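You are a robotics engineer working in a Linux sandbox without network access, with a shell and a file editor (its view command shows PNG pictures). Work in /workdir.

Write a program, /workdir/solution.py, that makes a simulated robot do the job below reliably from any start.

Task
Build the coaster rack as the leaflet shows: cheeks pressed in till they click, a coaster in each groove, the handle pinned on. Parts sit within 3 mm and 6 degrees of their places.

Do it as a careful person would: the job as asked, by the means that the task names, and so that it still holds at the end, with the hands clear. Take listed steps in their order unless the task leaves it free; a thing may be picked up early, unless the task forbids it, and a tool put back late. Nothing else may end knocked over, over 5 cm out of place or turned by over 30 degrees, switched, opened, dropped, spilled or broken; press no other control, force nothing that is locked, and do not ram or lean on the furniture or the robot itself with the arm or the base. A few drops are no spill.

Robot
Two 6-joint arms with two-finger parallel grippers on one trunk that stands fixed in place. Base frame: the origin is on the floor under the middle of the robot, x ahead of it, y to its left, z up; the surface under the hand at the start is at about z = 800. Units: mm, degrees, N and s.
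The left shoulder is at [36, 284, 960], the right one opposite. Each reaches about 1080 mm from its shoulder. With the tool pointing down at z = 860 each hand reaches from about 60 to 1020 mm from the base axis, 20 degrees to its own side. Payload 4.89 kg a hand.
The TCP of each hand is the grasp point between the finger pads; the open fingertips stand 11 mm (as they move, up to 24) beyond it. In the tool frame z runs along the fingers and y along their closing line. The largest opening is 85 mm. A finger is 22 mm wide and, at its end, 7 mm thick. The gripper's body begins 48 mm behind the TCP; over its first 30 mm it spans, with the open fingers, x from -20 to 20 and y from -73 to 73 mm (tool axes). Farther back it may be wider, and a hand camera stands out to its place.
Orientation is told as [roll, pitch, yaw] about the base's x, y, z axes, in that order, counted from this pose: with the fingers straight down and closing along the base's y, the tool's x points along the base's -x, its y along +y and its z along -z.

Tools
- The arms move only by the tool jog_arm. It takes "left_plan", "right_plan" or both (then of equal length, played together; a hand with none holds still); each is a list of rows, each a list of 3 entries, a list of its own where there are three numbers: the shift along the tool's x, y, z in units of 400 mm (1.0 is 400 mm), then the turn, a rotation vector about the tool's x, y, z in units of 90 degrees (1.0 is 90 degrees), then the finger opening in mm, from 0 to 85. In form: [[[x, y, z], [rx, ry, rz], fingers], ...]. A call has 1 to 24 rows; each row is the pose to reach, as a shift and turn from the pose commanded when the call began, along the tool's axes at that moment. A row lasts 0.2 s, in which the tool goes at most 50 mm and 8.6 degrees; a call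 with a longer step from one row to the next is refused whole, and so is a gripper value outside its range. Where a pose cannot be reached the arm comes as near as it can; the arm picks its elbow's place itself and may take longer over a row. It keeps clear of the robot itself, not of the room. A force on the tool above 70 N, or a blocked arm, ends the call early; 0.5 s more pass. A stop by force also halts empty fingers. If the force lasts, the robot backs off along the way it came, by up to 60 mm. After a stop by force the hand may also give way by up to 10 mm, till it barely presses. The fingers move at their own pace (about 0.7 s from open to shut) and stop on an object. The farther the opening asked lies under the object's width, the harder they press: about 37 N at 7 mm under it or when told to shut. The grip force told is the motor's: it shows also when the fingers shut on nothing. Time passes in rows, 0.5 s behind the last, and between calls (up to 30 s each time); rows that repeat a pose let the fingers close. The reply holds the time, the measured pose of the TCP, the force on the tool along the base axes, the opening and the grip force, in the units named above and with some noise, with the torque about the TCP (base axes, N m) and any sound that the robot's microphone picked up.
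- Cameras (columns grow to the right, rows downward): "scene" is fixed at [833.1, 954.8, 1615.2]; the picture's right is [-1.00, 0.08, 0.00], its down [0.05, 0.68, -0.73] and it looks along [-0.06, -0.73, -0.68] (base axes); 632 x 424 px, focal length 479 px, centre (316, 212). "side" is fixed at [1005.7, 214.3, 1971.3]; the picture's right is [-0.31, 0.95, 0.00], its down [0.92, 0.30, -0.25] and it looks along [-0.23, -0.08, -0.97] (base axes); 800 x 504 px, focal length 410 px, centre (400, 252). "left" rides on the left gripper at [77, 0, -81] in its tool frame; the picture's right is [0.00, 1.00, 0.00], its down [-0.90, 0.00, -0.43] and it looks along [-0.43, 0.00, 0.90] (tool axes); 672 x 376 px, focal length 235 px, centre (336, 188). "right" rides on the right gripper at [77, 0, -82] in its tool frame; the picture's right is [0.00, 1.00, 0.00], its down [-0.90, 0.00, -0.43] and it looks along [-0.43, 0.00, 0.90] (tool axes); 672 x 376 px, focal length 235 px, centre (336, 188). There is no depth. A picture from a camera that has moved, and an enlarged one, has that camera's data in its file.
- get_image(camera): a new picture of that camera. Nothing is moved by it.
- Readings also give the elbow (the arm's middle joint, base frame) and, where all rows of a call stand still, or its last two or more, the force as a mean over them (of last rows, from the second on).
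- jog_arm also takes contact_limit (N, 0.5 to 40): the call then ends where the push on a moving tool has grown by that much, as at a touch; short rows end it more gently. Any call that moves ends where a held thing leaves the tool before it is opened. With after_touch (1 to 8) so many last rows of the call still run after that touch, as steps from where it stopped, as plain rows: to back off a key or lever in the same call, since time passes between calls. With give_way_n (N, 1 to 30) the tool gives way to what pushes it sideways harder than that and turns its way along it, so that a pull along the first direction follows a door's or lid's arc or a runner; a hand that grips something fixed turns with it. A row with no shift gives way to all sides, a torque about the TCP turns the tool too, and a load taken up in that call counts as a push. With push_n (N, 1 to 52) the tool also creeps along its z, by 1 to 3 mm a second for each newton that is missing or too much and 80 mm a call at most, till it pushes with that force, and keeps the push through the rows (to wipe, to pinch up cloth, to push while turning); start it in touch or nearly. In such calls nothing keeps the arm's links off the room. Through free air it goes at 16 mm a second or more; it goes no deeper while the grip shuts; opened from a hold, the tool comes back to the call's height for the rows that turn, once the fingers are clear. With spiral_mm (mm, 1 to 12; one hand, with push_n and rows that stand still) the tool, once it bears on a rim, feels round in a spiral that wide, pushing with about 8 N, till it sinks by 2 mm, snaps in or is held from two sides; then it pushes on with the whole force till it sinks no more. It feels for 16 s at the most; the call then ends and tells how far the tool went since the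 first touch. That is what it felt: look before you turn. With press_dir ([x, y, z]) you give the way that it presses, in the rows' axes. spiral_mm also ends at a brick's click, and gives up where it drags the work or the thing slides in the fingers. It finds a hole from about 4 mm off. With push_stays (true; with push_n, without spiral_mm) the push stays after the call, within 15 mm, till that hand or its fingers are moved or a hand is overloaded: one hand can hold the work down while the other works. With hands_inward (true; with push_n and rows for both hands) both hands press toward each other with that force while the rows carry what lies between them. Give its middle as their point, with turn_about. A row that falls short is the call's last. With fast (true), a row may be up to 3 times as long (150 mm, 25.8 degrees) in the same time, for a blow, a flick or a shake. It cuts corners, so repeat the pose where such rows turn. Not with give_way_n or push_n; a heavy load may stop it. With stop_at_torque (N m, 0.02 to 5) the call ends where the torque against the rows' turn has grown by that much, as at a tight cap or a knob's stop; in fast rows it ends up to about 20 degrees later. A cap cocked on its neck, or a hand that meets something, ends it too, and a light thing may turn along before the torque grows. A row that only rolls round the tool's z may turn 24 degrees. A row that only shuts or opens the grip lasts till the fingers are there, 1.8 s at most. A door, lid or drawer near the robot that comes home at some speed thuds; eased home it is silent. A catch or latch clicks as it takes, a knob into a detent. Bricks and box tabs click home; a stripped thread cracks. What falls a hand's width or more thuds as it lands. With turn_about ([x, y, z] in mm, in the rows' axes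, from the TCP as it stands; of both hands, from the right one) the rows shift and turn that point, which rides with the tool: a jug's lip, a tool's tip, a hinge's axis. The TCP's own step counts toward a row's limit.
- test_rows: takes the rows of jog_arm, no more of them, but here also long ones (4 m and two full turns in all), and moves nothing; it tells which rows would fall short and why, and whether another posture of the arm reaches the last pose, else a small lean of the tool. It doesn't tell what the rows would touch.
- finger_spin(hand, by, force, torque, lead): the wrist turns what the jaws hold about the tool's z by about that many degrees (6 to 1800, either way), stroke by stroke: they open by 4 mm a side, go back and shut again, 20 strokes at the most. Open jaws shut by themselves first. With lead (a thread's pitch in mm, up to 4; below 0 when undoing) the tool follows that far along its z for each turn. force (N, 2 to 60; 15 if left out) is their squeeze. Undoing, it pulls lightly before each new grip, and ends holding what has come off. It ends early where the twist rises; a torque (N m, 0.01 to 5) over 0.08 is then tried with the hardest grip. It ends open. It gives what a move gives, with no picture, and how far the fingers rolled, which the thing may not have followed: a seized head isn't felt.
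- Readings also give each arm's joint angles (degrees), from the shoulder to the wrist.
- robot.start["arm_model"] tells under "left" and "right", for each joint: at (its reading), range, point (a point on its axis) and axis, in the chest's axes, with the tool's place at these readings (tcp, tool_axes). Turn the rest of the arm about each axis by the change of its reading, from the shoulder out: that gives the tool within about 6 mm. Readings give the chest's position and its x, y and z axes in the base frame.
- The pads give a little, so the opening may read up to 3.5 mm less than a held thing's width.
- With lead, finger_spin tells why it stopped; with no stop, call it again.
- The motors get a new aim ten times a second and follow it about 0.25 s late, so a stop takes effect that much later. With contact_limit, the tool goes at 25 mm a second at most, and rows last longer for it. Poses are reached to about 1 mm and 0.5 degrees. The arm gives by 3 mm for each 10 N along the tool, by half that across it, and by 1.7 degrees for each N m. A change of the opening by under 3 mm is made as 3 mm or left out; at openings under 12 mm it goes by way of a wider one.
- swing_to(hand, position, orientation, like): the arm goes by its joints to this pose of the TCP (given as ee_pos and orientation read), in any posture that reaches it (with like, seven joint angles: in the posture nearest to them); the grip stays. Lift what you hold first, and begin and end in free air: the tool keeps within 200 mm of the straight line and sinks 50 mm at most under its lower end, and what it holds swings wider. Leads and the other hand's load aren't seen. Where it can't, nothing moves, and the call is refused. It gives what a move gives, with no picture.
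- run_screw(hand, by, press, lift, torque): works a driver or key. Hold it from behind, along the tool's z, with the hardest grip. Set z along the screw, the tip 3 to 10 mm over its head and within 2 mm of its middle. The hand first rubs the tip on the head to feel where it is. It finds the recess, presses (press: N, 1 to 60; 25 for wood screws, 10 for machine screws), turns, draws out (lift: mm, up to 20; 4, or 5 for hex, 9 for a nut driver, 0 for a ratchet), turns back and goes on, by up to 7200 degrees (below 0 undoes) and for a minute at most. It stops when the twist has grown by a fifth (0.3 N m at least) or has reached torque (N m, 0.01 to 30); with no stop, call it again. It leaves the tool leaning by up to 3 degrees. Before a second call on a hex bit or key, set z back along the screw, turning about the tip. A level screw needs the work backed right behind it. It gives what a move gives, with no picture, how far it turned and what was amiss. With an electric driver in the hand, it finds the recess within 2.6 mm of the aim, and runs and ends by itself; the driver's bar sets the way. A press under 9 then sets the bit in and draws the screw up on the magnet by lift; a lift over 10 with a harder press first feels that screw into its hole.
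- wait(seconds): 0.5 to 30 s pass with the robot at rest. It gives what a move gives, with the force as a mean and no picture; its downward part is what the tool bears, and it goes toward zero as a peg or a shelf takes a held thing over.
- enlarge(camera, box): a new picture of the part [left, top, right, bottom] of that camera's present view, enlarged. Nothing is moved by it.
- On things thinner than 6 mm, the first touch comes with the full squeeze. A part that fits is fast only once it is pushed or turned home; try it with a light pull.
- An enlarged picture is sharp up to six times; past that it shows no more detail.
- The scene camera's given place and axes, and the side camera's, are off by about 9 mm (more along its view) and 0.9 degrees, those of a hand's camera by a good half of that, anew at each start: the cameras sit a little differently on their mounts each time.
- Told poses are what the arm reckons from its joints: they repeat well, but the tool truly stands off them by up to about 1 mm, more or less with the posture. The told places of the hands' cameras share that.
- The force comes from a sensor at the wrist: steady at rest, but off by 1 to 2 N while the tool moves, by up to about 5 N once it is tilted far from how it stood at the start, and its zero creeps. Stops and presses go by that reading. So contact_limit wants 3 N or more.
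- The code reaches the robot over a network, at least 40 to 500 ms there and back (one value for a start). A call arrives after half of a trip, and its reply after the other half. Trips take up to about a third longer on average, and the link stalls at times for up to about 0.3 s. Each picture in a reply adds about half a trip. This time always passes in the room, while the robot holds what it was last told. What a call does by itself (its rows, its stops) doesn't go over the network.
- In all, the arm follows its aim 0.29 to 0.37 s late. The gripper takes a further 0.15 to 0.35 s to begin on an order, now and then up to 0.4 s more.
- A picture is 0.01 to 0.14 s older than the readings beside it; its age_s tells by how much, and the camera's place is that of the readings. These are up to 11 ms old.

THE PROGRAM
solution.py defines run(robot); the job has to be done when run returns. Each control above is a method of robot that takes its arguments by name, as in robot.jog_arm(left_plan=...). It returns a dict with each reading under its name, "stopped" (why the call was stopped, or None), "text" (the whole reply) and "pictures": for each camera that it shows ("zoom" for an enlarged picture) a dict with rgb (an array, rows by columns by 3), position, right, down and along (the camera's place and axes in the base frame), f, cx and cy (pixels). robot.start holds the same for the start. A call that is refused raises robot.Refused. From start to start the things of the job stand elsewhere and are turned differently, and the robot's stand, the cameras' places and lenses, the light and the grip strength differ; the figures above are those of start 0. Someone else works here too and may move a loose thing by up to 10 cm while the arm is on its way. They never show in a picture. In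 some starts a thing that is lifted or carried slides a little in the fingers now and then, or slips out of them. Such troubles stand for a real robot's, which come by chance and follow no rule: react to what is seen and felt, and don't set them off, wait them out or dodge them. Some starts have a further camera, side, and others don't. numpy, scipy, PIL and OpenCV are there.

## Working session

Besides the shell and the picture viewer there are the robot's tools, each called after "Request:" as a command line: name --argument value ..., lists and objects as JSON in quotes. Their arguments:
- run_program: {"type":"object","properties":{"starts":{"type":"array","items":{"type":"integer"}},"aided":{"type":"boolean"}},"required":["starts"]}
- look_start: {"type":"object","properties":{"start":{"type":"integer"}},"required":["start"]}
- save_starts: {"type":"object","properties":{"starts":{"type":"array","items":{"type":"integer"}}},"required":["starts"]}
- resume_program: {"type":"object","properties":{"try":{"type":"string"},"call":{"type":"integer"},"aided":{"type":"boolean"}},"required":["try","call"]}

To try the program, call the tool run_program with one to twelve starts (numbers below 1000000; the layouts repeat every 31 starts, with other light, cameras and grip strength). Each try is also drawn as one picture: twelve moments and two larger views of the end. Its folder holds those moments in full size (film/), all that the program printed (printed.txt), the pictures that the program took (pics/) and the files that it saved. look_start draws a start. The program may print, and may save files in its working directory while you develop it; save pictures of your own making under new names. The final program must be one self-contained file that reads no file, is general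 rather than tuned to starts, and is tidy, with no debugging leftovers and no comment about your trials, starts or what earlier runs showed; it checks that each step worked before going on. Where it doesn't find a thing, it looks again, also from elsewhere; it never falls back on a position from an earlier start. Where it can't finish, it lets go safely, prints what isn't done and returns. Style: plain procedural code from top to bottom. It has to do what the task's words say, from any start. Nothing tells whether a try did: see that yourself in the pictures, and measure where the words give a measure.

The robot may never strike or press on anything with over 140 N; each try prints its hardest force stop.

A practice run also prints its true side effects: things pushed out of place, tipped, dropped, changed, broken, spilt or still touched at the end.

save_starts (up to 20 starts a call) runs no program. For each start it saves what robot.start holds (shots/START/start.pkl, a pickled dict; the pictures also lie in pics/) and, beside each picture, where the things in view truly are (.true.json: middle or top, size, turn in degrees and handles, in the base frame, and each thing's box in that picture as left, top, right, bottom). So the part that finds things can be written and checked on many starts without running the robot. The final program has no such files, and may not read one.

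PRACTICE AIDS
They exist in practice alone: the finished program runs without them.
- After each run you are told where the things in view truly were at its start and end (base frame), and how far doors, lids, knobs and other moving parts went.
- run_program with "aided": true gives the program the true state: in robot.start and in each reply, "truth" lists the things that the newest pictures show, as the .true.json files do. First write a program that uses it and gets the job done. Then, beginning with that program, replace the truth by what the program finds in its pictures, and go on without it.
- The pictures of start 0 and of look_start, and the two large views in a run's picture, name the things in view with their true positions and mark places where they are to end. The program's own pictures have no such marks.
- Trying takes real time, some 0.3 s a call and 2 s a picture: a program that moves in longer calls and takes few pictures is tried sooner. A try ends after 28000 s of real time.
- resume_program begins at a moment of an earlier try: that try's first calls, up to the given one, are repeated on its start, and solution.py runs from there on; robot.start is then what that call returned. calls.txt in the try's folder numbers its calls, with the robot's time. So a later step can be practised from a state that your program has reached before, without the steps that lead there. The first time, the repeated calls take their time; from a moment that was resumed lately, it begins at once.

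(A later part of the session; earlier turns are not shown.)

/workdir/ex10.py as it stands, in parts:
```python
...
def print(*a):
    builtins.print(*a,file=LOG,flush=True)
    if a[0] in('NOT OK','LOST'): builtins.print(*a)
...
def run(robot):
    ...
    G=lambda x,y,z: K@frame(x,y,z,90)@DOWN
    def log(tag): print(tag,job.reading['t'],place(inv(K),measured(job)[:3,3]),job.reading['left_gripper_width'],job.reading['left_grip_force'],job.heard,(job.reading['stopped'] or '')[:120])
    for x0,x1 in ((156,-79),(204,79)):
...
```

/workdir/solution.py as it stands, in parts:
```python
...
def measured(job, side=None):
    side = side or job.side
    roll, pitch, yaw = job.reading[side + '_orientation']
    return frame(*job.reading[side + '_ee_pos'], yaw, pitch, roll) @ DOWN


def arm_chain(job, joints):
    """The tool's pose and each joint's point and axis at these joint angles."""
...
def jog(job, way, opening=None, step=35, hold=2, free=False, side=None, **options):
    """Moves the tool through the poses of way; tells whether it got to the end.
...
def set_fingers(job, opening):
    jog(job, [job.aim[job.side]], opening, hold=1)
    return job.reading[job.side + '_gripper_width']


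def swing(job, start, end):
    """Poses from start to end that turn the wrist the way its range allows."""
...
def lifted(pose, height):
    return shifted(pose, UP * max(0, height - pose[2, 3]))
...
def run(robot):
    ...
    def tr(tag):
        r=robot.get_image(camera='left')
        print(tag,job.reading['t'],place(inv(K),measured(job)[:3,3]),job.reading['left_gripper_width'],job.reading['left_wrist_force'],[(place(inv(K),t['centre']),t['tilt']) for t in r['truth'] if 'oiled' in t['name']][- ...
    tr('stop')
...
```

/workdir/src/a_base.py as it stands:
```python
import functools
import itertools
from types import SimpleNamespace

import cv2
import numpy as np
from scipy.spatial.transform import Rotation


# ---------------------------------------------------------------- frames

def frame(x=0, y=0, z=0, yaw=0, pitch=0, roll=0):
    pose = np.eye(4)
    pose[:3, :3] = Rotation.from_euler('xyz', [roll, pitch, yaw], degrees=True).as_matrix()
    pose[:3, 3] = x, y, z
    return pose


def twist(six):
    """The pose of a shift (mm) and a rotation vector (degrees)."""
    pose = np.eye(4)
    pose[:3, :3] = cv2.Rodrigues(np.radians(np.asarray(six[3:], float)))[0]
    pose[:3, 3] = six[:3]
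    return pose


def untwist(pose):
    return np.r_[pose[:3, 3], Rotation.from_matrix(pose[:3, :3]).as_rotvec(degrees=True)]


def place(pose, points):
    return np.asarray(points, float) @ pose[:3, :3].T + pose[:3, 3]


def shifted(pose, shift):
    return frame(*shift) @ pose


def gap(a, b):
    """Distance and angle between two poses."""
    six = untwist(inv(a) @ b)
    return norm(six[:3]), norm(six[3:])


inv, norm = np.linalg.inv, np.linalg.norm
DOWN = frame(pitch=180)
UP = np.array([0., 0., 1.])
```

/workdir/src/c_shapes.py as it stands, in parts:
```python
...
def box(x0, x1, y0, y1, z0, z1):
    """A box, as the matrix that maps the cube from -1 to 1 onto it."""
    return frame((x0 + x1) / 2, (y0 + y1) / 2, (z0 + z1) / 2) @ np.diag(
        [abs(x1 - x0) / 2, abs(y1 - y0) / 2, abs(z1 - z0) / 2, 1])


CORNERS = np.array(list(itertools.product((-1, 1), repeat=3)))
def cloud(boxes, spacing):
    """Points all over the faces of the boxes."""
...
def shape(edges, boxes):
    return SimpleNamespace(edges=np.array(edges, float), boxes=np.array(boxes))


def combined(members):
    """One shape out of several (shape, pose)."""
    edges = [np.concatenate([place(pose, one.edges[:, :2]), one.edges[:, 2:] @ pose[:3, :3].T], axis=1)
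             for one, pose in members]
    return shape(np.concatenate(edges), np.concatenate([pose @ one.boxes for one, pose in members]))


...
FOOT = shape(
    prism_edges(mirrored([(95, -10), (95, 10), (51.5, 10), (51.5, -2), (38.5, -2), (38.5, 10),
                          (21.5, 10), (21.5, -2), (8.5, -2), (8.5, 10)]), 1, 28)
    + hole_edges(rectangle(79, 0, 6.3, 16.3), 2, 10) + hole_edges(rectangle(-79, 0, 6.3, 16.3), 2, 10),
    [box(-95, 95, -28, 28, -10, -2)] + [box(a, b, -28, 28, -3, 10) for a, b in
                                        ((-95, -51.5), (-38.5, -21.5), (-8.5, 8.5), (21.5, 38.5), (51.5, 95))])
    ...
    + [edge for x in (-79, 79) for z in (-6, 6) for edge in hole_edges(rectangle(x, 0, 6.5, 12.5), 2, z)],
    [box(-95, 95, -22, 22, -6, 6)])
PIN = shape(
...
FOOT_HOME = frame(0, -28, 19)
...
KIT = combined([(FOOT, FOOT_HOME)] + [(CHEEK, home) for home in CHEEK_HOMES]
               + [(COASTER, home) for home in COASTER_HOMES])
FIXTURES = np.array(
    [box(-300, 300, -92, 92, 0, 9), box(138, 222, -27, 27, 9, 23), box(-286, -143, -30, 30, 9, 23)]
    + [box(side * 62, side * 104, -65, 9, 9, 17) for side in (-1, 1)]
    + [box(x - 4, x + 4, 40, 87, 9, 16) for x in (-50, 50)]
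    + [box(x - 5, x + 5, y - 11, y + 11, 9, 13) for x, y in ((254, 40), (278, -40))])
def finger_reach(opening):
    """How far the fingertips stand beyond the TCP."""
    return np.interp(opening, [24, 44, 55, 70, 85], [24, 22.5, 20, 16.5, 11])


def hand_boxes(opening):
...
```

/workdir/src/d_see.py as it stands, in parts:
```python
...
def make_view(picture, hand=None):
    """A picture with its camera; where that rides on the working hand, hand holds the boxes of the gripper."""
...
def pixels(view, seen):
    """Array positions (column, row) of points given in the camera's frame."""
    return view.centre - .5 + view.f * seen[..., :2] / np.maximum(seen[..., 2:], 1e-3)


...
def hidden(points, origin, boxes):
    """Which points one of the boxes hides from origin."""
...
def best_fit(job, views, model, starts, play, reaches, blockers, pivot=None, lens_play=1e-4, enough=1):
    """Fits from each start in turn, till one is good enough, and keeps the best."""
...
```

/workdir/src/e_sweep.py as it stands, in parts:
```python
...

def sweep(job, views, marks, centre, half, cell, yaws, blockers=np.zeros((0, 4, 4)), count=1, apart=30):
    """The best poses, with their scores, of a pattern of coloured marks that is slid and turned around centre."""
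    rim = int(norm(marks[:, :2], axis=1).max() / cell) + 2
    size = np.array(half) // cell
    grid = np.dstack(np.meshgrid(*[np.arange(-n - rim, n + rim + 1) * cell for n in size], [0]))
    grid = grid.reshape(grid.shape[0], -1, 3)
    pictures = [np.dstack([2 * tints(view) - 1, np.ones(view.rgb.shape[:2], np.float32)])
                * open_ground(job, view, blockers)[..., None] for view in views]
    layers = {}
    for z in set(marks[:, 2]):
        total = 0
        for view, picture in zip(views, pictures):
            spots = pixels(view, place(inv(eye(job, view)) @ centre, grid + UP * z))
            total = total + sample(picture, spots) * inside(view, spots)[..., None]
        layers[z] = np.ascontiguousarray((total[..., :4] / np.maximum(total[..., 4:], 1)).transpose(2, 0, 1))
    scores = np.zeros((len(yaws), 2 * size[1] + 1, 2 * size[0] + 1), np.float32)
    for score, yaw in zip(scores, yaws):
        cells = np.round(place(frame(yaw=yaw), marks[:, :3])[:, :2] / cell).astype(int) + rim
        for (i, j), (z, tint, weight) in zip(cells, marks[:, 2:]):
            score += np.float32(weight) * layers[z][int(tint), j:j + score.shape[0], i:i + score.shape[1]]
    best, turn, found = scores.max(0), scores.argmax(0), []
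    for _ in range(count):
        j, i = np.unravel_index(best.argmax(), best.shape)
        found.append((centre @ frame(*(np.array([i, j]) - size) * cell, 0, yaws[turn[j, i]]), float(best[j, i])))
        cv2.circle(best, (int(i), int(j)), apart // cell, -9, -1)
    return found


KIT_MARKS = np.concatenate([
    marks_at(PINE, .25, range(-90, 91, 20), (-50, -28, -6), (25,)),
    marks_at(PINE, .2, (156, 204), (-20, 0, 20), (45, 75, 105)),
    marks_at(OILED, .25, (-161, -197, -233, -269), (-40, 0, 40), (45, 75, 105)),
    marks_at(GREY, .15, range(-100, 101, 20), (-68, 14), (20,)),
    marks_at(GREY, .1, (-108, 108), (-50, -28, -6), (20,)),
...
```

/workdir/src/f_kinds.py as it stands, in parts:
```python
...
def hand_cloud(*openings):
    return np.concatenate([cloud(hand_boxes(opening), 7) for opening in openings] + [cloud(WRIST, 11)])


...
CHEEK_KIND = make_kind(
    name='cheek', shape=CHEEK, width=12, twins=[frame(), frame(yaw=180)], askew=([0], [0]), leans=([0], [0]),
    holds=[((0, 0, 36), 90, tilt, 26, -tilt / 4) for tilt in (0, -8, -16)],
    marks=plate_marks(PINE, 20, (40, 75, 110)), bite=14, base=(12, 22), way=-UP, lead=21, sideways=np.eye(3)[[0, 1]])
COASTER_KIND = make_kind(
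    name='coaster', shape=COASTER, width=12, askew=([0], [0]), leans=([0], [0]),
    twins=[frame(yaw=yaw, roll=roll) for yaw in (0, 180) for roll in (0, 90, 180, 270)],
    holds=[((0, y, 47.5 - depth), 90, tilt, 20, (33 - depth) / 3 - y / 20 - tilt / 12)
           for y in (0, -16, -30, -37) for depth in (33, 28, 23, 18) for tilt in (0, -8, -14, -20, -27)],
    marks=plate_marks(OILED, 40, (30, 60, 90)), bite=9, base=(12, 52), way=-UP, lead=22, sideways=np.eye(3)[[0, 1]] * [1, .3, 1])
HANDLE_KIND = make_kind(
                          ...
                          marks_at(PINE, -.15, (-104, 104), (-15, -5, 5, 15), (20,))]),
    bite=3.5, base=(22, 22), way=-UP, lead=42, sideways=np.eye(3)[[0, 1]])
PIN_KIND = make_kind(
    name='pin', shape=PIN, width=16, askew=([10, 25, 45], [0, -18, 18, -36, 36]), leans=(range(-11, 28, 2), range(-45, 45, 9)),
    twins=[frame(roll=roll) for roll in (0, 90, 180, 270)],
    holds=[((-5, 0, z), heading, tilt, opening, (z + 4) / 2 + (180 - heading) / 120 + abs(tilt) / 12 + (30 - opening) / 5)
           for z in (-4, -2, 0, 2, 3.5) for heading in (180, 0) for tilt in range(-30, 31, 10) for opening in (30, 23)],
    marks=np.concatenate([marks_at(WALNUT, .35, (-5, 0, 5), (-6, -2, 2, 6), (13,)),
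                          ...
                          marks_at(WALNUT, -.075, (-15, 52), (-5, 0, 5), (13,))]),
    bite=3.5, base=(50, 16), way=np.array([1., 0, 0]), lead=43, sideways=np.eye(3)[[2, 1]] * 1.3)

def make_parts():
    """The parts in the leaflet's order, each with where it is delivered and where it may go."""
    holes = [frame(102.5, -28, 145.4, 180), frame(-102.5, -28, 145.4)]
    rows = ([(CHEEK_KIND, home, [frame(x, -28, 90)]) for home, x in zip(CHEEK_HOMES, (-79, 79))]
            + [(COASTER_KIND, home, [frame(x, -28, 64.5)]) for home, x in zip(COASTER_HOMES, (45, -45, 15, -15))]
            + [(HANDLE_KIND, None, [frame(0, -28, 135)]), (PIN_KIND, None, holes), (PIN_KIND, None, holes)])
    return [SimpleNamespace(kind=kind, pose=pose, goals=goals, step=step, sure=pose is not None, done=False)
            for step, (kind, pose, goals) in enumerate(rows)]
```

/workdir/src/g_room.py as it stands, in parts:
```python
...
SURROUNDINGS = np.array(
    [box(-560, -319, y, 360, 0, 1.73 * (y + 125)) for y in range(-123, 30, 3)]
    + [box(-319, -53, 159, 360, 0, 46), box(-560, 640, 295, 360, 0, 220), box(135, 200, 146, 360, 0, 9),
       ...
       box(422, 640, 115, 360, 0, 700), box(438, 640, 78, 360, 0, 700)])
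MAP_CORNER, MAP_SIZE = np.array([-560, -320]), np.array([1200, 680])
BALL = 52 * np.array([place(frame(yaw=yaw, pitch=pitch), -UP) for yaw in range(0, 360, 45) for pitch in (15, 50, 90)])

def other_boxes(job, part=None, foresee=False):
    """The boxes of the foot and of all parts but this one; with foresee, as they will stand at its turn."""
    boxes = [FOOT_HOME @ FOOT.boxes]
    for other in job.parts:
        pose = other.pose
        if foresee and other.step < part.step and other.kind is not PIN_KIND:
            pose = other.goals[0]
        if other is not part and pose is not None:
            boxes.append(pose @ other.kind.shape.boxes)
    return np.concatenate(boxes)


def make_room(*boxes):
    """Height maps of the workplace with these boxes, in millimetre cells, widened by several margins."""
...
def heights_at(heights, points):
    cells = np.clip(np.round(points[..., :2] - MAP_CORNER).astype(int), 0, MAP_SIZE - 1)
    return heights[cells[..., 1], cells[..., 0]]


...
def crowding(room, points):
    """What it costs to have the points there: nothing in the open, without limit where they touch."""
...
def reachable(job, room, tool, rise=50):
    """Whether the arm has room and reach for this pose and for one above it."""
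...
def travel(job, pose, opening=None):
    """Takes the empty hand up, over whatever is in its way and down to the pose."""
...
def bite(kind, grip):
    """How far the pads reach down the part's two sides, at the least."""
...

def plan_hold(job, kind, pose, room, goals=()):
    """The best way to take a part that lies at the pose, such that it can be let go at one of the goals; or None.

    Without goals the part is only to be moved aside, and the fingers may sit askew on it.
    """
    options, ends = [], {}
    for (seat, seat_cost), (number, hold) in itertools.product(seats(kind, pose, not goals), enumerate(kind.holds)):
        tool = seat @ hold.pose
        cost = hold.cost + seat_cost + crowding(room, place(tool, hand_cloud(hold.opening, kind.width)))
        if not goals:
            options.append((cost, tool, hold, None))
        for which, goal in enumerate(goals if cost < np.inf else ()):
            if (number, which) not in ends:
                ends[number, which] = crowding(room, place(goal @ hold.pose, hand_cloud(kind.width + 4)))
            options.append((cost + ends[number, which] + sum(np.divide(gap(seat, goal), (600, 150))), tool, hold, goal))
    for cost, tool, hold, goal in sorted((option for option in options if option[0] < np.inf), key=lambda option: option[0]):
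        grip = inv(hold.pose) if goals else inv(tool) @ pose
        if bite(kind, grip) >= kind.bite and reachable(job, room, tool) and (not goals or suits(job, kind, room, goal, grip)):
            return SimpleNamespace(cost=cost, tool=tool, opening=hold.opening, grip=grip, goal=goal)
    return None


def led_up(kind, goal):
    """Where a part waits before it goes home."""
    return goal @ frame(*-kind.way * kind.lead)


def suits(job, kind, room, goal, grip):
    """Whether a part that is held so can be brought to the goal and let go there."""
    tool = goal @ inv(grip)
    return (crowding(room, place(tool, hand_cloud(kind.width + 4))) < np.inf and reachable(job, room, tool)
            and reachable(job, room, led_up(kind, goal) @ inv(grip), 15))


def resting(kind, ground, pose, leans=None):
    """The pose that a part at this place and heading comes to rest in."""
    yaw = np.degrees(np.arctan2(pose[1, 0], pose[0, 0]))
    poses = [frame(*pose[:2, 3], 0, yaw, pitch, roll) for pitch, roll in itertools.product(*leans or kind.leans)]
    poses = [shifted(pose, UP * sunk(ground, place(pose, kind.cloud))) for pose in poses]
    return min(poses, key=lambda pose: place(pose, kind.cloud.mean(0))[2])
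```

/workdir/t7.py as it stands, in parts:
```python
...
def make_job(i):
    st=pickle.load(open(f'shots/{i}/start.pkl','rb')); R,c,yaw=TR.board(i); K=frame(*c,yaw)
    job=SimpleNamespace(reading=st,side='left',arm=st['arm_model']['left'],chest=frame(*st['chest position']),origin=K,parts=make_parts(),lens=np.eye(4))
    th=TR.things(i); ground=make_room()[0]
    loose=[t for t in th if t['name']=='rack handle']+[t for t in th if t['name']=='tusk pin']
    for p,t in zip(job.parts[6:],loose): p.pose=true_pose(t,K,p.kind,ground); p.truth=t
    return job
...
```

```bash
cd /workdir && python3 - <<'E'
s=open('src/g_room.py').read()
s=s.replace('''def other_boxes(job, part=None, foresee=False):
    """The boxes of the foot and of all parts but this one; with foresee, as they will stand at its turn."""''','''def other_boxes(job, part=None, step=0):
    """The boxes of the foot and of all parts but this one, as they stand now or will stand at a later step."""''')
s=s.replace("if foresee and other.step < part.step and other.kind is not PIN_KIND:","if other.step < step and not other.done and other.kind is not PIN_KIND:")
s=s.replace("np.array([-560, -320]), np.array([1200, 680])","np.array([-620, -440]), np.array([1320, 880])")
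s=s.replace("-560,","-620,").replace(" 640,"," 700,").replace(", 360, 0,",", 440, 0,")
s=s.replace("def plan_hold(job, kind, pose, room, goals=()):","def plan_hold(job, kind, pose, room, goals=(), dearest=np.inf):")
s=s.replace("    options, ends = [], {}\n","    options, ends, holds = [], {}, [hold for hold in kind.holds if hold.cost < dearest]\n").replace("enumerate(kind.holds)):","enumerate(holds)):")
open('src/g_room.py','w').write(s)
s=open('src/c_shapes.py').read()
s=s.replace("    [box(-95, 95, -22, 22, -6, 6)])","    [box(-72.5, 72.5, -22, 22, -6, 6)] + [cube for side in (-1, 1) for cube in (\n        box(side * 85.5, side * 95, -22, 22, -6, 6), box(-95, 95, side * 12.5, side * 22, -6, 6))])")
open('src/c_shapes.py','w').write(s)
s=open('src/a_base.py').read()
s=s.replace("from scipy.spatial","from scipy.ndimage import maximum_filter1d\nfrom scipy.sparse import coo_matrix\nfrom scipy.sparse.csgraph import dijkstra\nfrom scipy.spatial")
s=s.replace("\n\n# ---------------------------------------------------------------- frames",'''

class Stuck(Exception):
    """The job cannot go on."""


# ---------------------------------------------------------------- frames''')
s+="NOTHING = np.zeros((0, 4, 4))\n"
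open('src/a_base.py','w').write(s)
s=open('src/e_sweep.py').read()
s=s.replace("np.zeros((0, 4, 4))","NOTHING")
open('src/e_sweep.py','w').write(s)
s=open('src/f_kinds.py').read()
s=s.replace("base=(12, 22), way","base=(12, 22), perch=9, plain=99, way").replace("base=(12, 52), way","base=(12, 52), perch=9, plain=99, way").replace("base=(22, 22), way","base=(22, 22), perch=23, plain=1.2, way").replace("base=(50, 16), way","base=(50, 16), perch=9, plain=1.6, way")
open('src/f_kinds.py','w').write(s)
E
cat > src/h_look.py <<'E'


# ---------------------------------------------------------------- looking for things

def corners_of(kind, pose):
    return np.concatenate([place(pose @ cube, CORNERS) for cube in kind.shape.boxes])


def snap(job, points=None, margin=0):
    """A picture from the working hand; with points, enlarged on them and a margin (mm) round them."""
    if points is None:
        job.reading = job.robot.get_image(camera=job.side)
        picture = job.reading['pictures'][job.side]
    else:
        seen = place(inv(measured(job) @ job.mount @ job.lens), (points[:, None] + margin * CORNERS).reshape(-1, 3))
        spots, size = pixels(job.wide, seen), np.array(job.wide.rgb.shape[1::-1])
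        low, high = np.clip(spots.min(0), 0, size), np.clip(spots.max(0), 0, size)
        half = size / 2 * np.clip(((high - low) / size).max(), 1 / 5, 1)
        middle = np.clip((low + high) / 2, half, size - half)
        job.reading = job.robot.enlarge(camera=job.side, box=[int(edge) for edge in (*middle - half, *middle + half)])
        picture = job.reading['pictures']['zoom']
    view = make_view(picture, job.origin @ measured(job) @ hand_boxes(job.reading[job.side + '_gripper_width']))
    keep(job, view)  #DEV
    return view


def go_over(job, target, distance, heading=90, leans=(0, -10, -20, -30, 12)):
    """Takes the hand's camera to where it sees the target from about this far, clear of the fingers."""
    room = make_room(other_boxes(job))
    for lean in leans:
        pose = frame(*target, heading, lean) @ DOWN @ frame(.122 * distance - 77, 0, 81 - .993 * distance)
        if not crowding(room, place(pose, hand_cloud(85))) and reachable(job, room, pose, 0) and travel(job, pose):
            return True
    return False


def move_origin(job, pose):
    """From now on, poses count from this place and heading."""
    pose = frame(*pose[:3, 3], np.degrees(np.arctan2(pose[1, 0], pose[0, 0])))
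    job.origin = job.origin @ pose
    job.aim = {side: inv(pose) @ aim for side, aim in job.aim.items()}


def kit_guesses(job, cameras):
    """Where the kit may be, in the base frame, by new pictures of these cameras; the likeliest first."""
    guesses = []
    for camera in cameras:
        view = make_view(job.robot.get_image(camera=camera)['pictures'][camera])
        guesses += sweep(job, [view], KIT_MARKS, inv(job.origin) @ frame(550, 100, BENCH_HEIGHT), (550, 800), 8,
                         range(-180, 180, 5), count=2, apart=120)
    note(job, 'guesses', [(untwist(job.origin @ pose)[[0, 1, 5]].round(), round(score, 2)) for pose, score in guesses])  #DEV
    return [job.origin @ pose for pose, score in sorted(guesses, key=lambda guess: -guess[1]) if score > .15]


def find_kit(job):
    """Puts the origin on the kit's board, as a look from above it shows it."""
    fixed = [camera for camera in ('scene', 'side') if camera in job.robot.start['pictures']]
    for cameras in (fixed, [job.side] + fixed):
        for guess in kit_guesses(job, cameras):
            move_origin(job, inv(job.origin) @ guess)
            if go_over(job, (20, -30, 10), 420):
                (pose, score), = sweep(job, [snap(job)], KIT_MARKS, np.eye(4), (180, 180), 3, range(-18, 19, 2))
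                note(job, 'kit', untwist(pose), score)  #DEV
                if score > .5:
                    return move_origin(job, pose)
    raise Stuck('the kit was not found')


def survey(job, places=((-170, -10), (40, -10), (180, -10), (320, -10))):
    return [snap(job) for x, y in places if go_over(job, (x, y, 10), 350)]


def calibrate(job):
    """Fixes the board's place and the camera's seat on the hand from views all round the kit; returns those views."""
    views = survey(job)
    for heading, leans, distance in ((180, (-25, -12), 300), (90, (0, -10, 10), 290), (0, (-25, -12), 300)):
        if go_over(job, (0, -28, 29), distance, heading, leans):
            views += [snap(job), snap(job, place(FOOT_HOME @ FOOT.boxes[0], CORNERS), 30)]
    starts = [frame(x, y, z) for x, y in ((0, 0), (6, 6), (-6, -6), (6, -6), (-6, 6)) for z in (0, -6, 6)]
    for play, reaches in (([12, 12, 3, .03, .03, 2], (14, 10, 8, 6, 4, 3, 2, 1.5)), ([6, 6, 6, .03, .03, 1], (4, 3, 2, 1.5, 1, 1))):
        pose, support = best_fit(job, views, KIT, starts, play, reaches, FIXTURES,
                                 lens_play=np.array([5, 5, 5, .7, .7, .7]), enough=.72)
        move_origin(job, pose)
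        note(job, 'calibrated', untwist(pose), support, untwist(job.lens), len(views))  #DEV
    if support < .5:
        raise Stuck('the kit does not look as the leaflet shows it')
    return views


def colour_places(job, part, views, centre, half):
    """Places round centre where the views show something of the part's colour and outline."""
    found = sweep(job, views, part.kind.marks, centre, half, 2, range(0, 360, 6), other_boxes(job, part), count=2)
    note(job, 'colours', part.kind.name, [(untwist(pose)[[0, 1, 5]].round(), round(score, 2)) for pose, score in found])  #DEV
    return [pose for pose, score in found if score > .25]


def spot(job, part, views):
    """Rough poses of the part anywhere on the free stretch of the bench."""
    ground = make_room(other_boxes(job, part))[0]
    return [resting(part.kind, ground, pose) for pose in colour_places(job, part, views, frame(40, 5), (356, 146))]


def look_closely(job, part):
    """Measures the part's pose from two sides, if it is at or near where it is thought to be."""
    kind, views, blockers = part.kind, [], np.concatenate([FIXTURES, other_boxes(job, part)])
    top = place(part.pose, kind.cloud[::7]) + UP * 2
    middle = top.mean(0) * [1, 1, 0] + UP * max(10, top[:, 2].mean() - 30)
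    shifts = [np.array([x, y, 0]) for y in (-20, -70, 30) for x in (50, -50, 0, 100, -100)]
    shifts.sort(key=lambda shift: round(5 * hidden(top, middle + shift + UP * 290, blockers[len(FIXTURES):]).mean()))
    taken = []
    for shift in shifts:
        if len(views) < 2 and all(norm(shift - other) > 85 for other in taken) and go_over(job, middle + shift, 290):
            taken.append(shift)
            views.append(snap(job, corners_of(kind, part.pose), 28))
    if len(views) < 2:
        return False
    ground, starts = make_room(other_boxes(job, part))[0], [part.pose]
    for near in colour_places(job, part, views, frame(*part.pose[:2, 3]), (40, 40))[:1]:
        for x, y in ((0, 0), (0, 3), (0, -3), (4, 0), (-4, 0)):
            starts += [resting(kind, ground, near @ frame(x, y))]
        starts += [resting(kind, ground, near, ([pitch], [roll])) for pitch in kind.leans[0][::3] for roll in kind.leans[1][::2]]
    pose, support = best_fit(job, views, kind.shape, starts, [6, 6, 6, 12, 8, 8], (4, 3, 2, 1.5, 1, .7), blockers, enough=.85)
    note(job, 'closely', kind.name, told(job, part, pose), round(support, 2))  #DEV
    if support > .5:
        part.pose, part.sure = pose, True
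    return part.sure


def locate(job, part):
    """Finds a part whose pose is in doubt: where it was, else anywhere on the bench, from two sets of viewpoints."""
    if part.pose is not None and look_closely(job, part):
        return
    for places in (((-170, -10), (40, -10), (180, -10), (320, -10)), ((300, 70), (110, 80), (-120, 70), (-60, -90), (240, -90))):
        part.pose = None
        for part.pose in spot(job, part, survey(job, places)):
            if look_closely(job, part):
                return
    part.pose = None
    raise Stuck(f'a {part.kind.name} was not found')
E
cat > src/i_carry.py <<'E'


# ---------------------------------------------------------------- carrying

LANE, CLEARANCE = 4, 10


def lane_heights(heights, points, xs, ys):
    """For each place of the grid, the least height at which the points, set there, are over the heights."""
    points = points[np.argsort(points[:, 2])]
    cells, lowest = np.unique(2 * np.round(points[:, :2] / 2).astype(int), axis=0, return_index=True)
    need = np.full((len(ys), len(xs)), -np.inf, np.float32)
    for (i, j), z in zip(cells + np.round([xs[0], ys[0]]).astype(int) - MAP_CORNER, points[lowest, 2].tolist()):
        np.maximum(need, heights[j::LANE, i::LANE][:len(ys), :len(xs)] - z, out=need)
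    return need


def cheapest_ways(need, toll, source):
    """The cost of the way from the source to each place of the grid, and the place before it on that way."""
    index = np.arange(need.size).reshape(need.shape)
    pairs = ((index[:, :-1], index[:, 1:]), (index[:-1], index[1:]), (index[:-1, :-1], index[1:, 1:]), (index[:-1, 1:], index[1:, :-1]))
    a, b = (np.concatenate([pair[end].ravel() for pair in pairs]) for end in (0, 1))
    length = LANE * np.hypot(*np.subtract(np.divmod(a, need.shape[1]), np.divmod(b, need.shape[1])))
    cost = length * (toll.flat[a] + toll.flat[b]) / 2 + 2 * abs(need.flat[a] - need.flat[b])
    return dijkstra(coo_matrix((cost, (a, b)), (need.size,) * 2), False, source, True)


def low_way(job, part, target):
    """Poses that take the held part to the target along the lowest lanes, so that it has not far to fall."""
    kind, start, room = part.kind, job.aim[job.side] @ job.grip, make_room(other_boxes(job, part))
    tools = swing(job, job.aim[job.side], target @ inv(job.grip))
    if tools is None:
        return None
    turns = [shifted(pose, -pose[:3, 3]) for pose in [start] + [tool @ job.grip for tool in tools[0]]]
    if gap(turns[0], turns[-1])[1] < 10:
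        turns = [turns[0], turns[-1]]
    angle = sum(gap(a, b)[1] for a, b in zip(turns, turns[1:]))
    body = np.concatenate([kind.cloud, place(inv(job.grip), hand_cloud(kind.width))])
    xs = np.arange(-330 + target[0, 3] % LANE - 2, 400, LANE)
    ys = np.arange(-152 + target[1, 3] % LANE, 152, LANE)
    x, y = np.meshgrid(xs, ys)
    shoulder = arm_chain(job, np.zeros(7))[1][0]
    stages = []
    for group in (turns[:1], turns, turns[-1:]):
        points = np.concatenate([place(turn, body) for turn in group])
        need, wide = (lane_heights(room[margin], points, xs, ys) for margin in (3, 12))
        wrist = place(group[0] @ inv(job.grip), [0, 0, -242]) - shoulder
        reach = np.hypot(x + wrist[0], y + wrist[1])
        brink = sum(np.maximum(0, over) for over in (-85 - y, y - 110, x - 350, 300 - reach, reach - 860))
        stages.append((need + CLEARANCE, 1 + (need + wide + 2 * points[:, 2].min()) / 20 + brink / 6))
    (first, first_toll), (turning, turning_toll), (last, last_toll) = stages
    ends = [np.hypot(x - pose[0, 3], y - pose[1, 3]).argmin() for pose in (start, target)]
    (there, before), (back, after) = cheapest_ways(first, first_toll, ends[0]), cheapest_ways(last, last_toll, ends[1])
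    pivot = np.argmin(there + back + (angle * turning_toll + 4 * turning - 2 * first - 2 * last).ravel())
    out, home = [pivot], [pivot]
    while out[0] != ends[0]:
        out.insert(0, before[out[0]])
    while home[-1] != ends[1]:
        home.append(after[home[-1]])
    cells = out + [pivot] * len(turns) + home
    heights = maximum_filter1d(np.r_[first.flat[out], turning.flat[[pivot] * len(turns)], last.flat[home]], 7)
    attitudes = turns[:1] * len(out) + turns + turns[-1:] * len(home)
    way = [shifted(turn, (x.flat[cell], y.flat[cell], z)) for turn, cell, z in zip(attitudes, cells, heights)]
    return [lifted(start, heights[0])] + way[2:-2] + [lifted(target, heights[-1]), target]


def carry(job, part, target):
    """Takes the held part to the target, feeling for anything in its way while it is low."""
    way = low_way(job, part, target)
    if way is None:
        return False
    note(job, 'way', part.kind.name, [pose[:3, 3].round().astype(int).tolist() for pose in way[::12] + way[-1:]])  #DEV
    if not jog(job, [way[0] @ inv(job.grip)], step=8, hold=0):
        return False
    low = -part.kind.cloud[:, 2].min() + 60
    for high, poses in itertools.groupby(way[1:], key=lambda pose: pose[2, 3] > low):
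        tools = [pose @ inv(job.grip) for pose in poses]
        if not (jog(job, tools, step=20, hold=0) if high else jog(job, tools, step=6, hold=0, contact_limit=6)):
            return False
    return True


def measure_grip(job, part, also=np.zeros((0, 3))):
    """Looks how the part sits in the fingers. Returns the picture and that pose, or None if the part is gone."""
    kind, pose = part.kind, measured(job) @ job.grip
    view = snap(job, np.concatenate([corners_of(kind, pose), also]), 6)
    if job.reading[job.side + '_gripper_width'] < kind.width - 5:
        part.pose, job.held = resting(kind, make_room(other_boxes(job, part))[0], pose), None
        note(job, 'LOST', kind.name, told(job, part, pose))  #DEV
        return None
    tool = measured(job)
    pads = tool @ frame(z=finger_reach(kind.width) - 6)
    seen, support = fit(job, [view], kind.shape, pose, [1.2, 1, 1.2, .8, 1, .4], (2.5, 2, 1.5, 1, .7), NOTHING, pads)
    note(job, 'grip', kind.name, untwist(inv(pads) @ seen @ inv(pose) @ pads), round(support, 2), told(job, part, seen))  #DEV
    if support < .78:
        depth = bite(kind, job.grip)
        starts = [shifted(pads @ frame(x, pitch=pitch) @ inv(pads) @ pose, -UP * drop) for drop in np.arange(-4, depth, 4)
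                  for pitch in (0, -2, 2, -4, 4, -6.5, 6.5, -9, 9, -12, 12, -16, 16) for x in (0, -4, 4)]
        slid, better = best_fit(job, [view], kind.shape, starts, [4, 1, 4, 2, 3, .4], (2.5, 2, 1.5, 1, .7), NOTHING, pads, enough=.85)
        note(job, 'slid?', untwist(inv(pads) @ slid @ inv(pose) @ pads), round(better, 2))  #DEV
        if better > support + .1:
            seen, job.grip = slid, inv(tool) @ slid
    return view, inv(tool) @ seen


def let_go(job, part):
    """Opens the fingers a little and lifts them off the part."""
    part.pose, part.sure, job.held = measured(job) @ job.grip, False, None
    set_fingers(job, max(part.kind.width, job.reading[job.side + '_gripper_width']) + 4.5)
    jog(job, [shifted(job.aim[job.side], UP * 55)], step=15, free=True)


def free_spot(job, part):
    """A flat place for the held part from which it can be taken properly at its turn; or None."""
    kind, here = part.kind, job.aim[job.side] @ job.grip
    now, later = make_room(other_boxes(job, part)), make_room(other_boxes(job, part, part.step))
    ground, bare = np.maximum(now[12], later[12]), make_room()[0]
    rest = resting(kind, 0 * bare, np.eye(4))
    base = np.array(list(itertools.product(*[np.linspace(-half, half, 7) for half in kind.base], [0])))
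    outline, heading = kind.cloud[::5], np.degrees(np.arctan2(here[1, 0], here[0, 0]))
    spots = sorted((np.hypot(x - here[0, 3], y - here[1, 3]) / 80 + np.hypot(x, y + 28) / 200 + abs((yaw - heading + 180) % 360 - 180) / 60,
                    x, y, yaw) for x in range(-270, 351, 10) for y in range(-80, 111, 10) for yaw in range(0, 360, 90))
    best = np.inf, None
    for cost, x, y, yaw in spots:
        if cost > best[0] - 2:
            break
        top = heights_at(bare, place(frame(x, y, 0, yaw), base)).min()
        pose = frame(x, y, top, yaw) @ rest
        if top > kind.perch or heights_at(ground, place(pose, outline)).max() > top:
            continue
        tool = shifted(pose @ inv(job.grip), UP * 6)
        if crowding(now, place(tool, hand_cloud(kind.width + 8))) < 3 and reachable(job, now, tool):
            plan = plan_hold(job, kind, pose, later, free_goals(job, part), kind.plain)
            if plan and cost + plan.cost < best[0]:
                best = cost + plan.cost, pose
    return best[1]


def put_aside(job, part):
    """Sets the held part down on a free spot; tells whether it got there."""
    pose = free_spot(job, part)
    note(job, 'aside', part.kind.name, None if pose is None else untwist(pose))  #DEV
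    if pose is None:
        raise Stuck(f'there is no room to set a {part.kind.name} down')
    if not carry(job, part, shifted(pose, UP * 14)):
        return False
    set_down(job, part, 20)
    part.pose = pose
    return True


def set_down(job, part, depth):
    """Lowers the held part till it bears on something and lets it go."""
    if not jog(job, [shifted(job.aim[job.side], -UP * depth)], step=2.5, hold=0, contact_limit=4):
        jog(job, [shifted(job.aim[job.side], UP * .8)])
    let_go(job, part)


def free_goals(job, part):
    return [goal for goal in part.goals if not any(other.done and gap(other.pose, goal)[0] < 10 for other in job.parts)]
E
cat > src/j_build.py <<'E'


# ---------------------------------------------------------------- building

def take(job, part, plan):
    """Grips the part as planned, after a last look from just above it; tells whether it is held."""
    kind, part.sure = part.kind, False
    if not travel(job, shifted(plan.tool @ frame(z=-25), UP * 30), plan.opening):
        return False
    view = snap(job, corners_of(kind, part.pose), 10)
    blockers = np.concatenate([FIXTURES, other_boxes(job, part)])
    pose, support = fit(job, [view], kind.shape, part.pose, [1.5, 1.5, .6, .7, .7, 1.5], (3, 2, 1.5, 1, .7), blockers)
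    note(job, 'hover', kind.name, untwist(inv(part.pose) @ pose), round(support, 2), told(job, part, pose))  #DEV
    if support < .4:
        return False
    tool, part.pose = pose @ inv(part.pose) @ plan.tool, pose
    jog(job, [tool @ frame(z=-25), tool @ frame(z=-8)], step=5, hold=0, contact_limit=6) and jog(job, [tool], step=2.5, contact_limit=5)
    short = gap(measured(job), tool)[0]
    if short < max(2, bite(kind, plan.grip) / 3) and -4 < set_fingers(job, 0) - kind.width < 8:
        job.held, job.grip = part, inv(measured(job)) @ tool @ plan.grip
        note(job, 'took', kind.name, job.reading['left_gripper_width'], job.reading['left_grip_force'], untwist(inv(tool) @ measured(job)))  #DEV
        return True
    note(job, 'MISSED', kind.name, short, job.reading['left_gripper_width'])  #DEV
    set_fingers(job, plan.opening)
    jog(job, [tool @ frame(z=-25), shifted(tool @ frame(z=-25), UP * 30)], step=10, free=True)
    return False


def sight_rack(job, view, goal, blockers):
    """The goal as this picture shows the rack to stand."""
    rack = combined([(FOOT, FOOT_HOME)] + [(part.kind.shape, part.goal) for part in job.parts if part.done and part.kind is not COASTER_KIND])
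    blockers = [FIXTURES, blockers] + [part.pose @ part.kind.shape.boxes for part in job.parts if part.done and part.kind is COASTER_KIND]
    shift, support = fit(job, [view], rack, np.eye(4), [1, 1, .4, .1, .1, .2], (2.5, 2, 1.5, 1, .7), np.concatenate(blockers), frame(*goal[:3, 3]))
    note(job, 'rack', (shift @ goal - goal)[:3, 3], round(support, 2))  #DEV
    return shift @ goal if support > .35 else goal


FEELERS = ((0, 0), (1.3, 0), (-1.3, 0), (0, 1.6), (0, -1.6), (2.6, 0), (-2.6, 0), (0, 3.2), (0, -3.2))


def insert(job, part):
    """Feels the held part home, trying a little to the sides where it meets a rim; tells whether it is there."""
    kind, way = part.kind, part.goal[:3, :3] @ part.kind.way
    for feeler in FEELERS:
        looked = measure_grip(job, part, part.goal[None, :3, 3])
        if looked is None:
            return False
        view, grip = looked
        goal = sight_rack(job, view, part.goal, measured(job) @ grip @ kind.shape.boxes)
        if not suits(job, kind, make_room(other_boxes(job, part)), part.goal, job.grip):
            return False
        tool = goal @ frame(*feeler @ kind.sideways) @ inv(grip)
        if not jog(job, [shifted(tool, way * (4 - kind.lead))], step=4, contact_limit=6):
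            return False
        note(job, 'lined', untwist(inv(job.aim['left']) @ measured(job)))  #DEV
        jog(job, [shifted(tool, way * 5)], step=2, hold=0, contact_limit=5)
        short = (tool - measured(job))[:3, 3] @ way
        note(job, 'fed', kind.name, feeler, 'short', round(short, 1), untwist(inv(tool) @ measured(job)), job.reading['left_wrist_force'])  #DEV
        if job.reading[job.side + '_gripper_width'] < kind.width - 5 or short < 6:
            return True
        jog(job, [shifted(tool, -way * kind.lead)], step=6)
    return False


def press(job, depth):
    """Pushes straight down by so much more, and eases off again; tells whether something clicked."""
    start = job.aim[job.side]
    jog(job, [shifted(start, -UP * depth)], step=1)
    jog(job, [shifted(measured(job), UP * .5)], step=4)
    note(job, 'pressed', job.heard, (measured(job) - start)[:3, 3])  #DEV
    return 'snap' in job.heard or 'click' in job.heard


def press_on_top(job, part):
    """Presses a cheek that stands in its mortise with the shut fingers, harder each time, till it clicks."""
    top = part.pose @ frame(z=72 + finger_reach(0))
    top = frame(*top[:3, 3], 90) @ DOWN
    for depth in (9, 13):
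        if not part.clicked and travel(job, shifted(top, UP * 25), 0):
            jog(job, [shifted(top, -UP * 6)], step=3, hold=0, contact_limit=5)
            part.clicked = press(job, depth)
    jog(job, [shifted(top, UP * 40)], 26, free=True)
    part.sure = False


def check_placed(job, part):
    """Looks at a part that was just let go at its goal."""
    view = snap(job, corners_of(part.kind, part.goal), 25)
    goal = sight_rack(job, view, part.goal, part.goal @ part.kind.shape.boxes)
    blockers = np.concatenate([FIXTURES, other_boxes(job, part)])
    pose, support = fit(job, [view], part.kind.shape, goal, [2, 2, .4, .5, .7, .7], (4, 3, 2, 1.5, 1, .7), blockers)
    part.pose, part.sure = part.goal @ inv(goal) @ pose, support > .5
    note(job, 'placed', part.kind.name, untwist(inv(goal) @ pose), round(support, 2), told(job, part, part.pose))  #DEV


def goal_reached(job, part):
    """The free goal that the part sits at, or None."""
    for goal, twin in itertools.product(free_goals(job, part), part.kind.twins):
        distance, angle = gap(part.pose @ twin, goal)
        if distance < 2.3 and angle < 4.5:
            return goal
    return None


def move_aside(job, part):
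    """Takes a part that cannot go home as it lies and sets it on a free spot."""
    for _ in range(5):
        if job.held is None:
            if not part.sure:
                locate(job, part)
            plan = plan_hold(job, part.kind, part.pose, make_room(other_boxes(job, part)))
            if plan is None:
                raise Stuck(f'a {part.kind.name} lies where the fingers cannot get at it')
            note(job, 'loose plan', part.kind.name, plan.cost, untwist(inv(plan.grip)), plan.opening)  #DEV
            if not take(job, part, plan):
                continue
        if put_aside(job, part):
            return
        measure_grip(job, part)
    raise Stuck(f'a {part.kind.name} could not be moved aside')


def clear_the_way(job, step):
    """Moves aside the loose parts that the rack would hem in by that step."""
    for part in job.parts:
        if part.step > 5 and part.pose is not None:
            now, later = make_room(other_boxes(job, part)), make_room(other_boxes(job, part, step))
            plans = plan_hold(job, part.kind, part.pose, later), plan_hold(job, part.kind, part.pose, now)
            cost_later, cost_now = (plan.cost if plan else 99 for plan in plans)
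            note(job, 'hemmed?', part.kind.name, step, round(cost_now, 1), round(cost_later, 1))  #DEV
            if cost_later > cost_now + 3:
                move_aside(job, part)


def fit_part(job, part):
    """Brings one part home and makes sure that it sits there."""
    kind, job.heard, moved = part.kind, '', 0
    for _ in range(12):
        if job.held is None:
            if not part.sure:
                locate(job, part)
            part.goal = goal_reached(job, part)
            if part.goal is not None and kind is CHEEK_KIND and not part.clicked:
                press_on_top(job, part)
                if not part.clicked:
                    raise Stuck('a cheek did not click')
                continue
            if part.goal is not None:
                part.done = True
                return
            plan = plan_hold(job, kind, part.pose, make_room(other_boxes(job, part)), free_goals(job, part))
            note(job, 'plan', kind.name, plan and (round(plan.cost, 1), untwist(inv(plan.grip)), plan.opening, plan.goal[0, 3]))  #DEV
            if plan is None:
                move_aside(job, part)
                continue
            part.goal = plan.goal
            if not take(job, part, plan):
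                continue
        if carry(job, part, led_up(kind, part.goal)) and insert(job, part):
            if kind is CHEEK_KIND:
                part.clicked = press(job, 9)
            let_go(job, part)
            check_placed(job, part)
        elif job.held and measure_grip(job, part):
            if bite(kind, job.grip) < kind.bite or not suits(job, kind, make_room(other_boxes(job, part)), part.goal, job.grip):
                move_aside(job, part)
    raise Stuck(f'a {kind.name} would not go home')


BENCH_HEIGHT = 800


def begin(robot):
    start = robot.start
    job = SimpleNamespace(robot=robot, reading=start, side='left', origin=np.eye(4), lens=np.eye(4), held=None, heard='',
                          arm=start['arm_model']['left'], chest=frame(*start['chest position']), parts=make_parts(),
                          wide=make_view(start['pictures']['left']), opening={'left': 85, 'right': 85})
    job.chest[:3, :3] = np.transpose(start['chest axes'])
    job.aim = {side: measured(job, side) for side in job.opening}
    job.mount = inv(job.aim['left']) @ job.wide.camera
    return job


def run(robot):
    job = begin(robot)
    try:
        jog(job, [lifted(job.aim['right'], 1180), frame(160, -230, 1180) @ DOWN], side='right')
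        jog(job, [lifted(job.aim['left'], 1130)], free=True)
        find_kit(job)
        views = calibrate(job)
        for part in job.parts:
            if part.pose is None:
                part.pose = next(iter(spot(job, part, views)), None)
        for part in job.parts:
            if part.step in (0, 2):
                clear_the_way(job, 2 if part.step == 0 else 7)
            fit_part(job, part)
    except (Stuck, robot.Refused) as trouble:
        print(f'Stopped: {trouble}. Not fitted:', ', '.join(part.kind.name for part in job.parts if not part.done))
        if job.held:
            set_down(job, job.held, 180)
    finally:  #DEV
        dump(job)  #DEV
    jog(job, [lifted(job.aim['left'], 230)])
E
sed -i 's/sure=pose is not None, done=False)/sure=pose is not None, done=False,\n                            goal=None, clicked=False)/' src/f_kinds.py
cat > src/z_dev.py <<'E'
import pickle  #DEV
np.set_printoptions(suppress=True, linewidth=250, precision=1)  #DEV
LOG = open('log.txt', 'w'); KEPT = []  #DEV
def note(job, *a): print('%6.1f' % job.reading['t'], *[round(float(x), 2) if isinstance(x, (float, np.floating)) else x for x in a], file=LOG, flush=True)  #DEV
def keep(job, view): KEPT.append(dict(view=dict(vars(view), rgb=view.rgb.astype(np.uint8)), t=job.reading['t'], origin=job.origin, lens=job.lens, tool=measured(job), grip=getattr(job, 'grip', None), held=job.held and job.held.step, truth=job.reading.get('truth'), poses=[p.pose for p in job.parts], done=[p.done for p in job.parts], joints=job.reading['left_joint angles']))  #DEV
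def dump(job): pickle.dump(KEPT, open('views.pkl', 'wb'))  #DEV
def told(job, part, pose):  #DEV
    c = place(pose, [18 if part.kind is PIN_KIND else 0, 0, 0]); yaw = np.degrees(np.arctan2(pose[1, 0], pose[0, 0])); tilt = np.degrees(np.arccos(min(1, abs(pose[2, :3]).max())))  #DEV
    s = '@%s y%.0f t%.0f' % (c.round(1), yaw, tilt); th = [t for t in job.reading.get('truth') or [] if t['name'].endswith(part.kind.name) and t['name'].startswith(('rack', 'oiled', 'tusk'))]  #DEV
    if not th: return s  #DEV
    t = min(th, key=lambda t: norm(place(inv(job.origin), t['centre']) - c)); ky = np.degrees(np.arctan2(job.origin[1, 0], job.origin[0, 0]))  #DEV
    return s + ' TRUE d%s y%.0f t%d' % (place(inv(job.origin), t['centre']) - c, (t['yaw'] - ky + 180) % 360 - 180, t['tilt'])  #DEV
E
cat > build.sh <<'E'
#!/bin/sh
cd /workdir
if [ "$1" = final ]; then cat src/[a-y]_*.py | grep -v '#DEV' > solution.py; else cat src/[a-z]_*.py > solution.py; fi
python3 -m py_compile solution.py && wc -l solution.py
E
chmod +x build.sh; ./build.sh
```

```text
1281 solution.py
```

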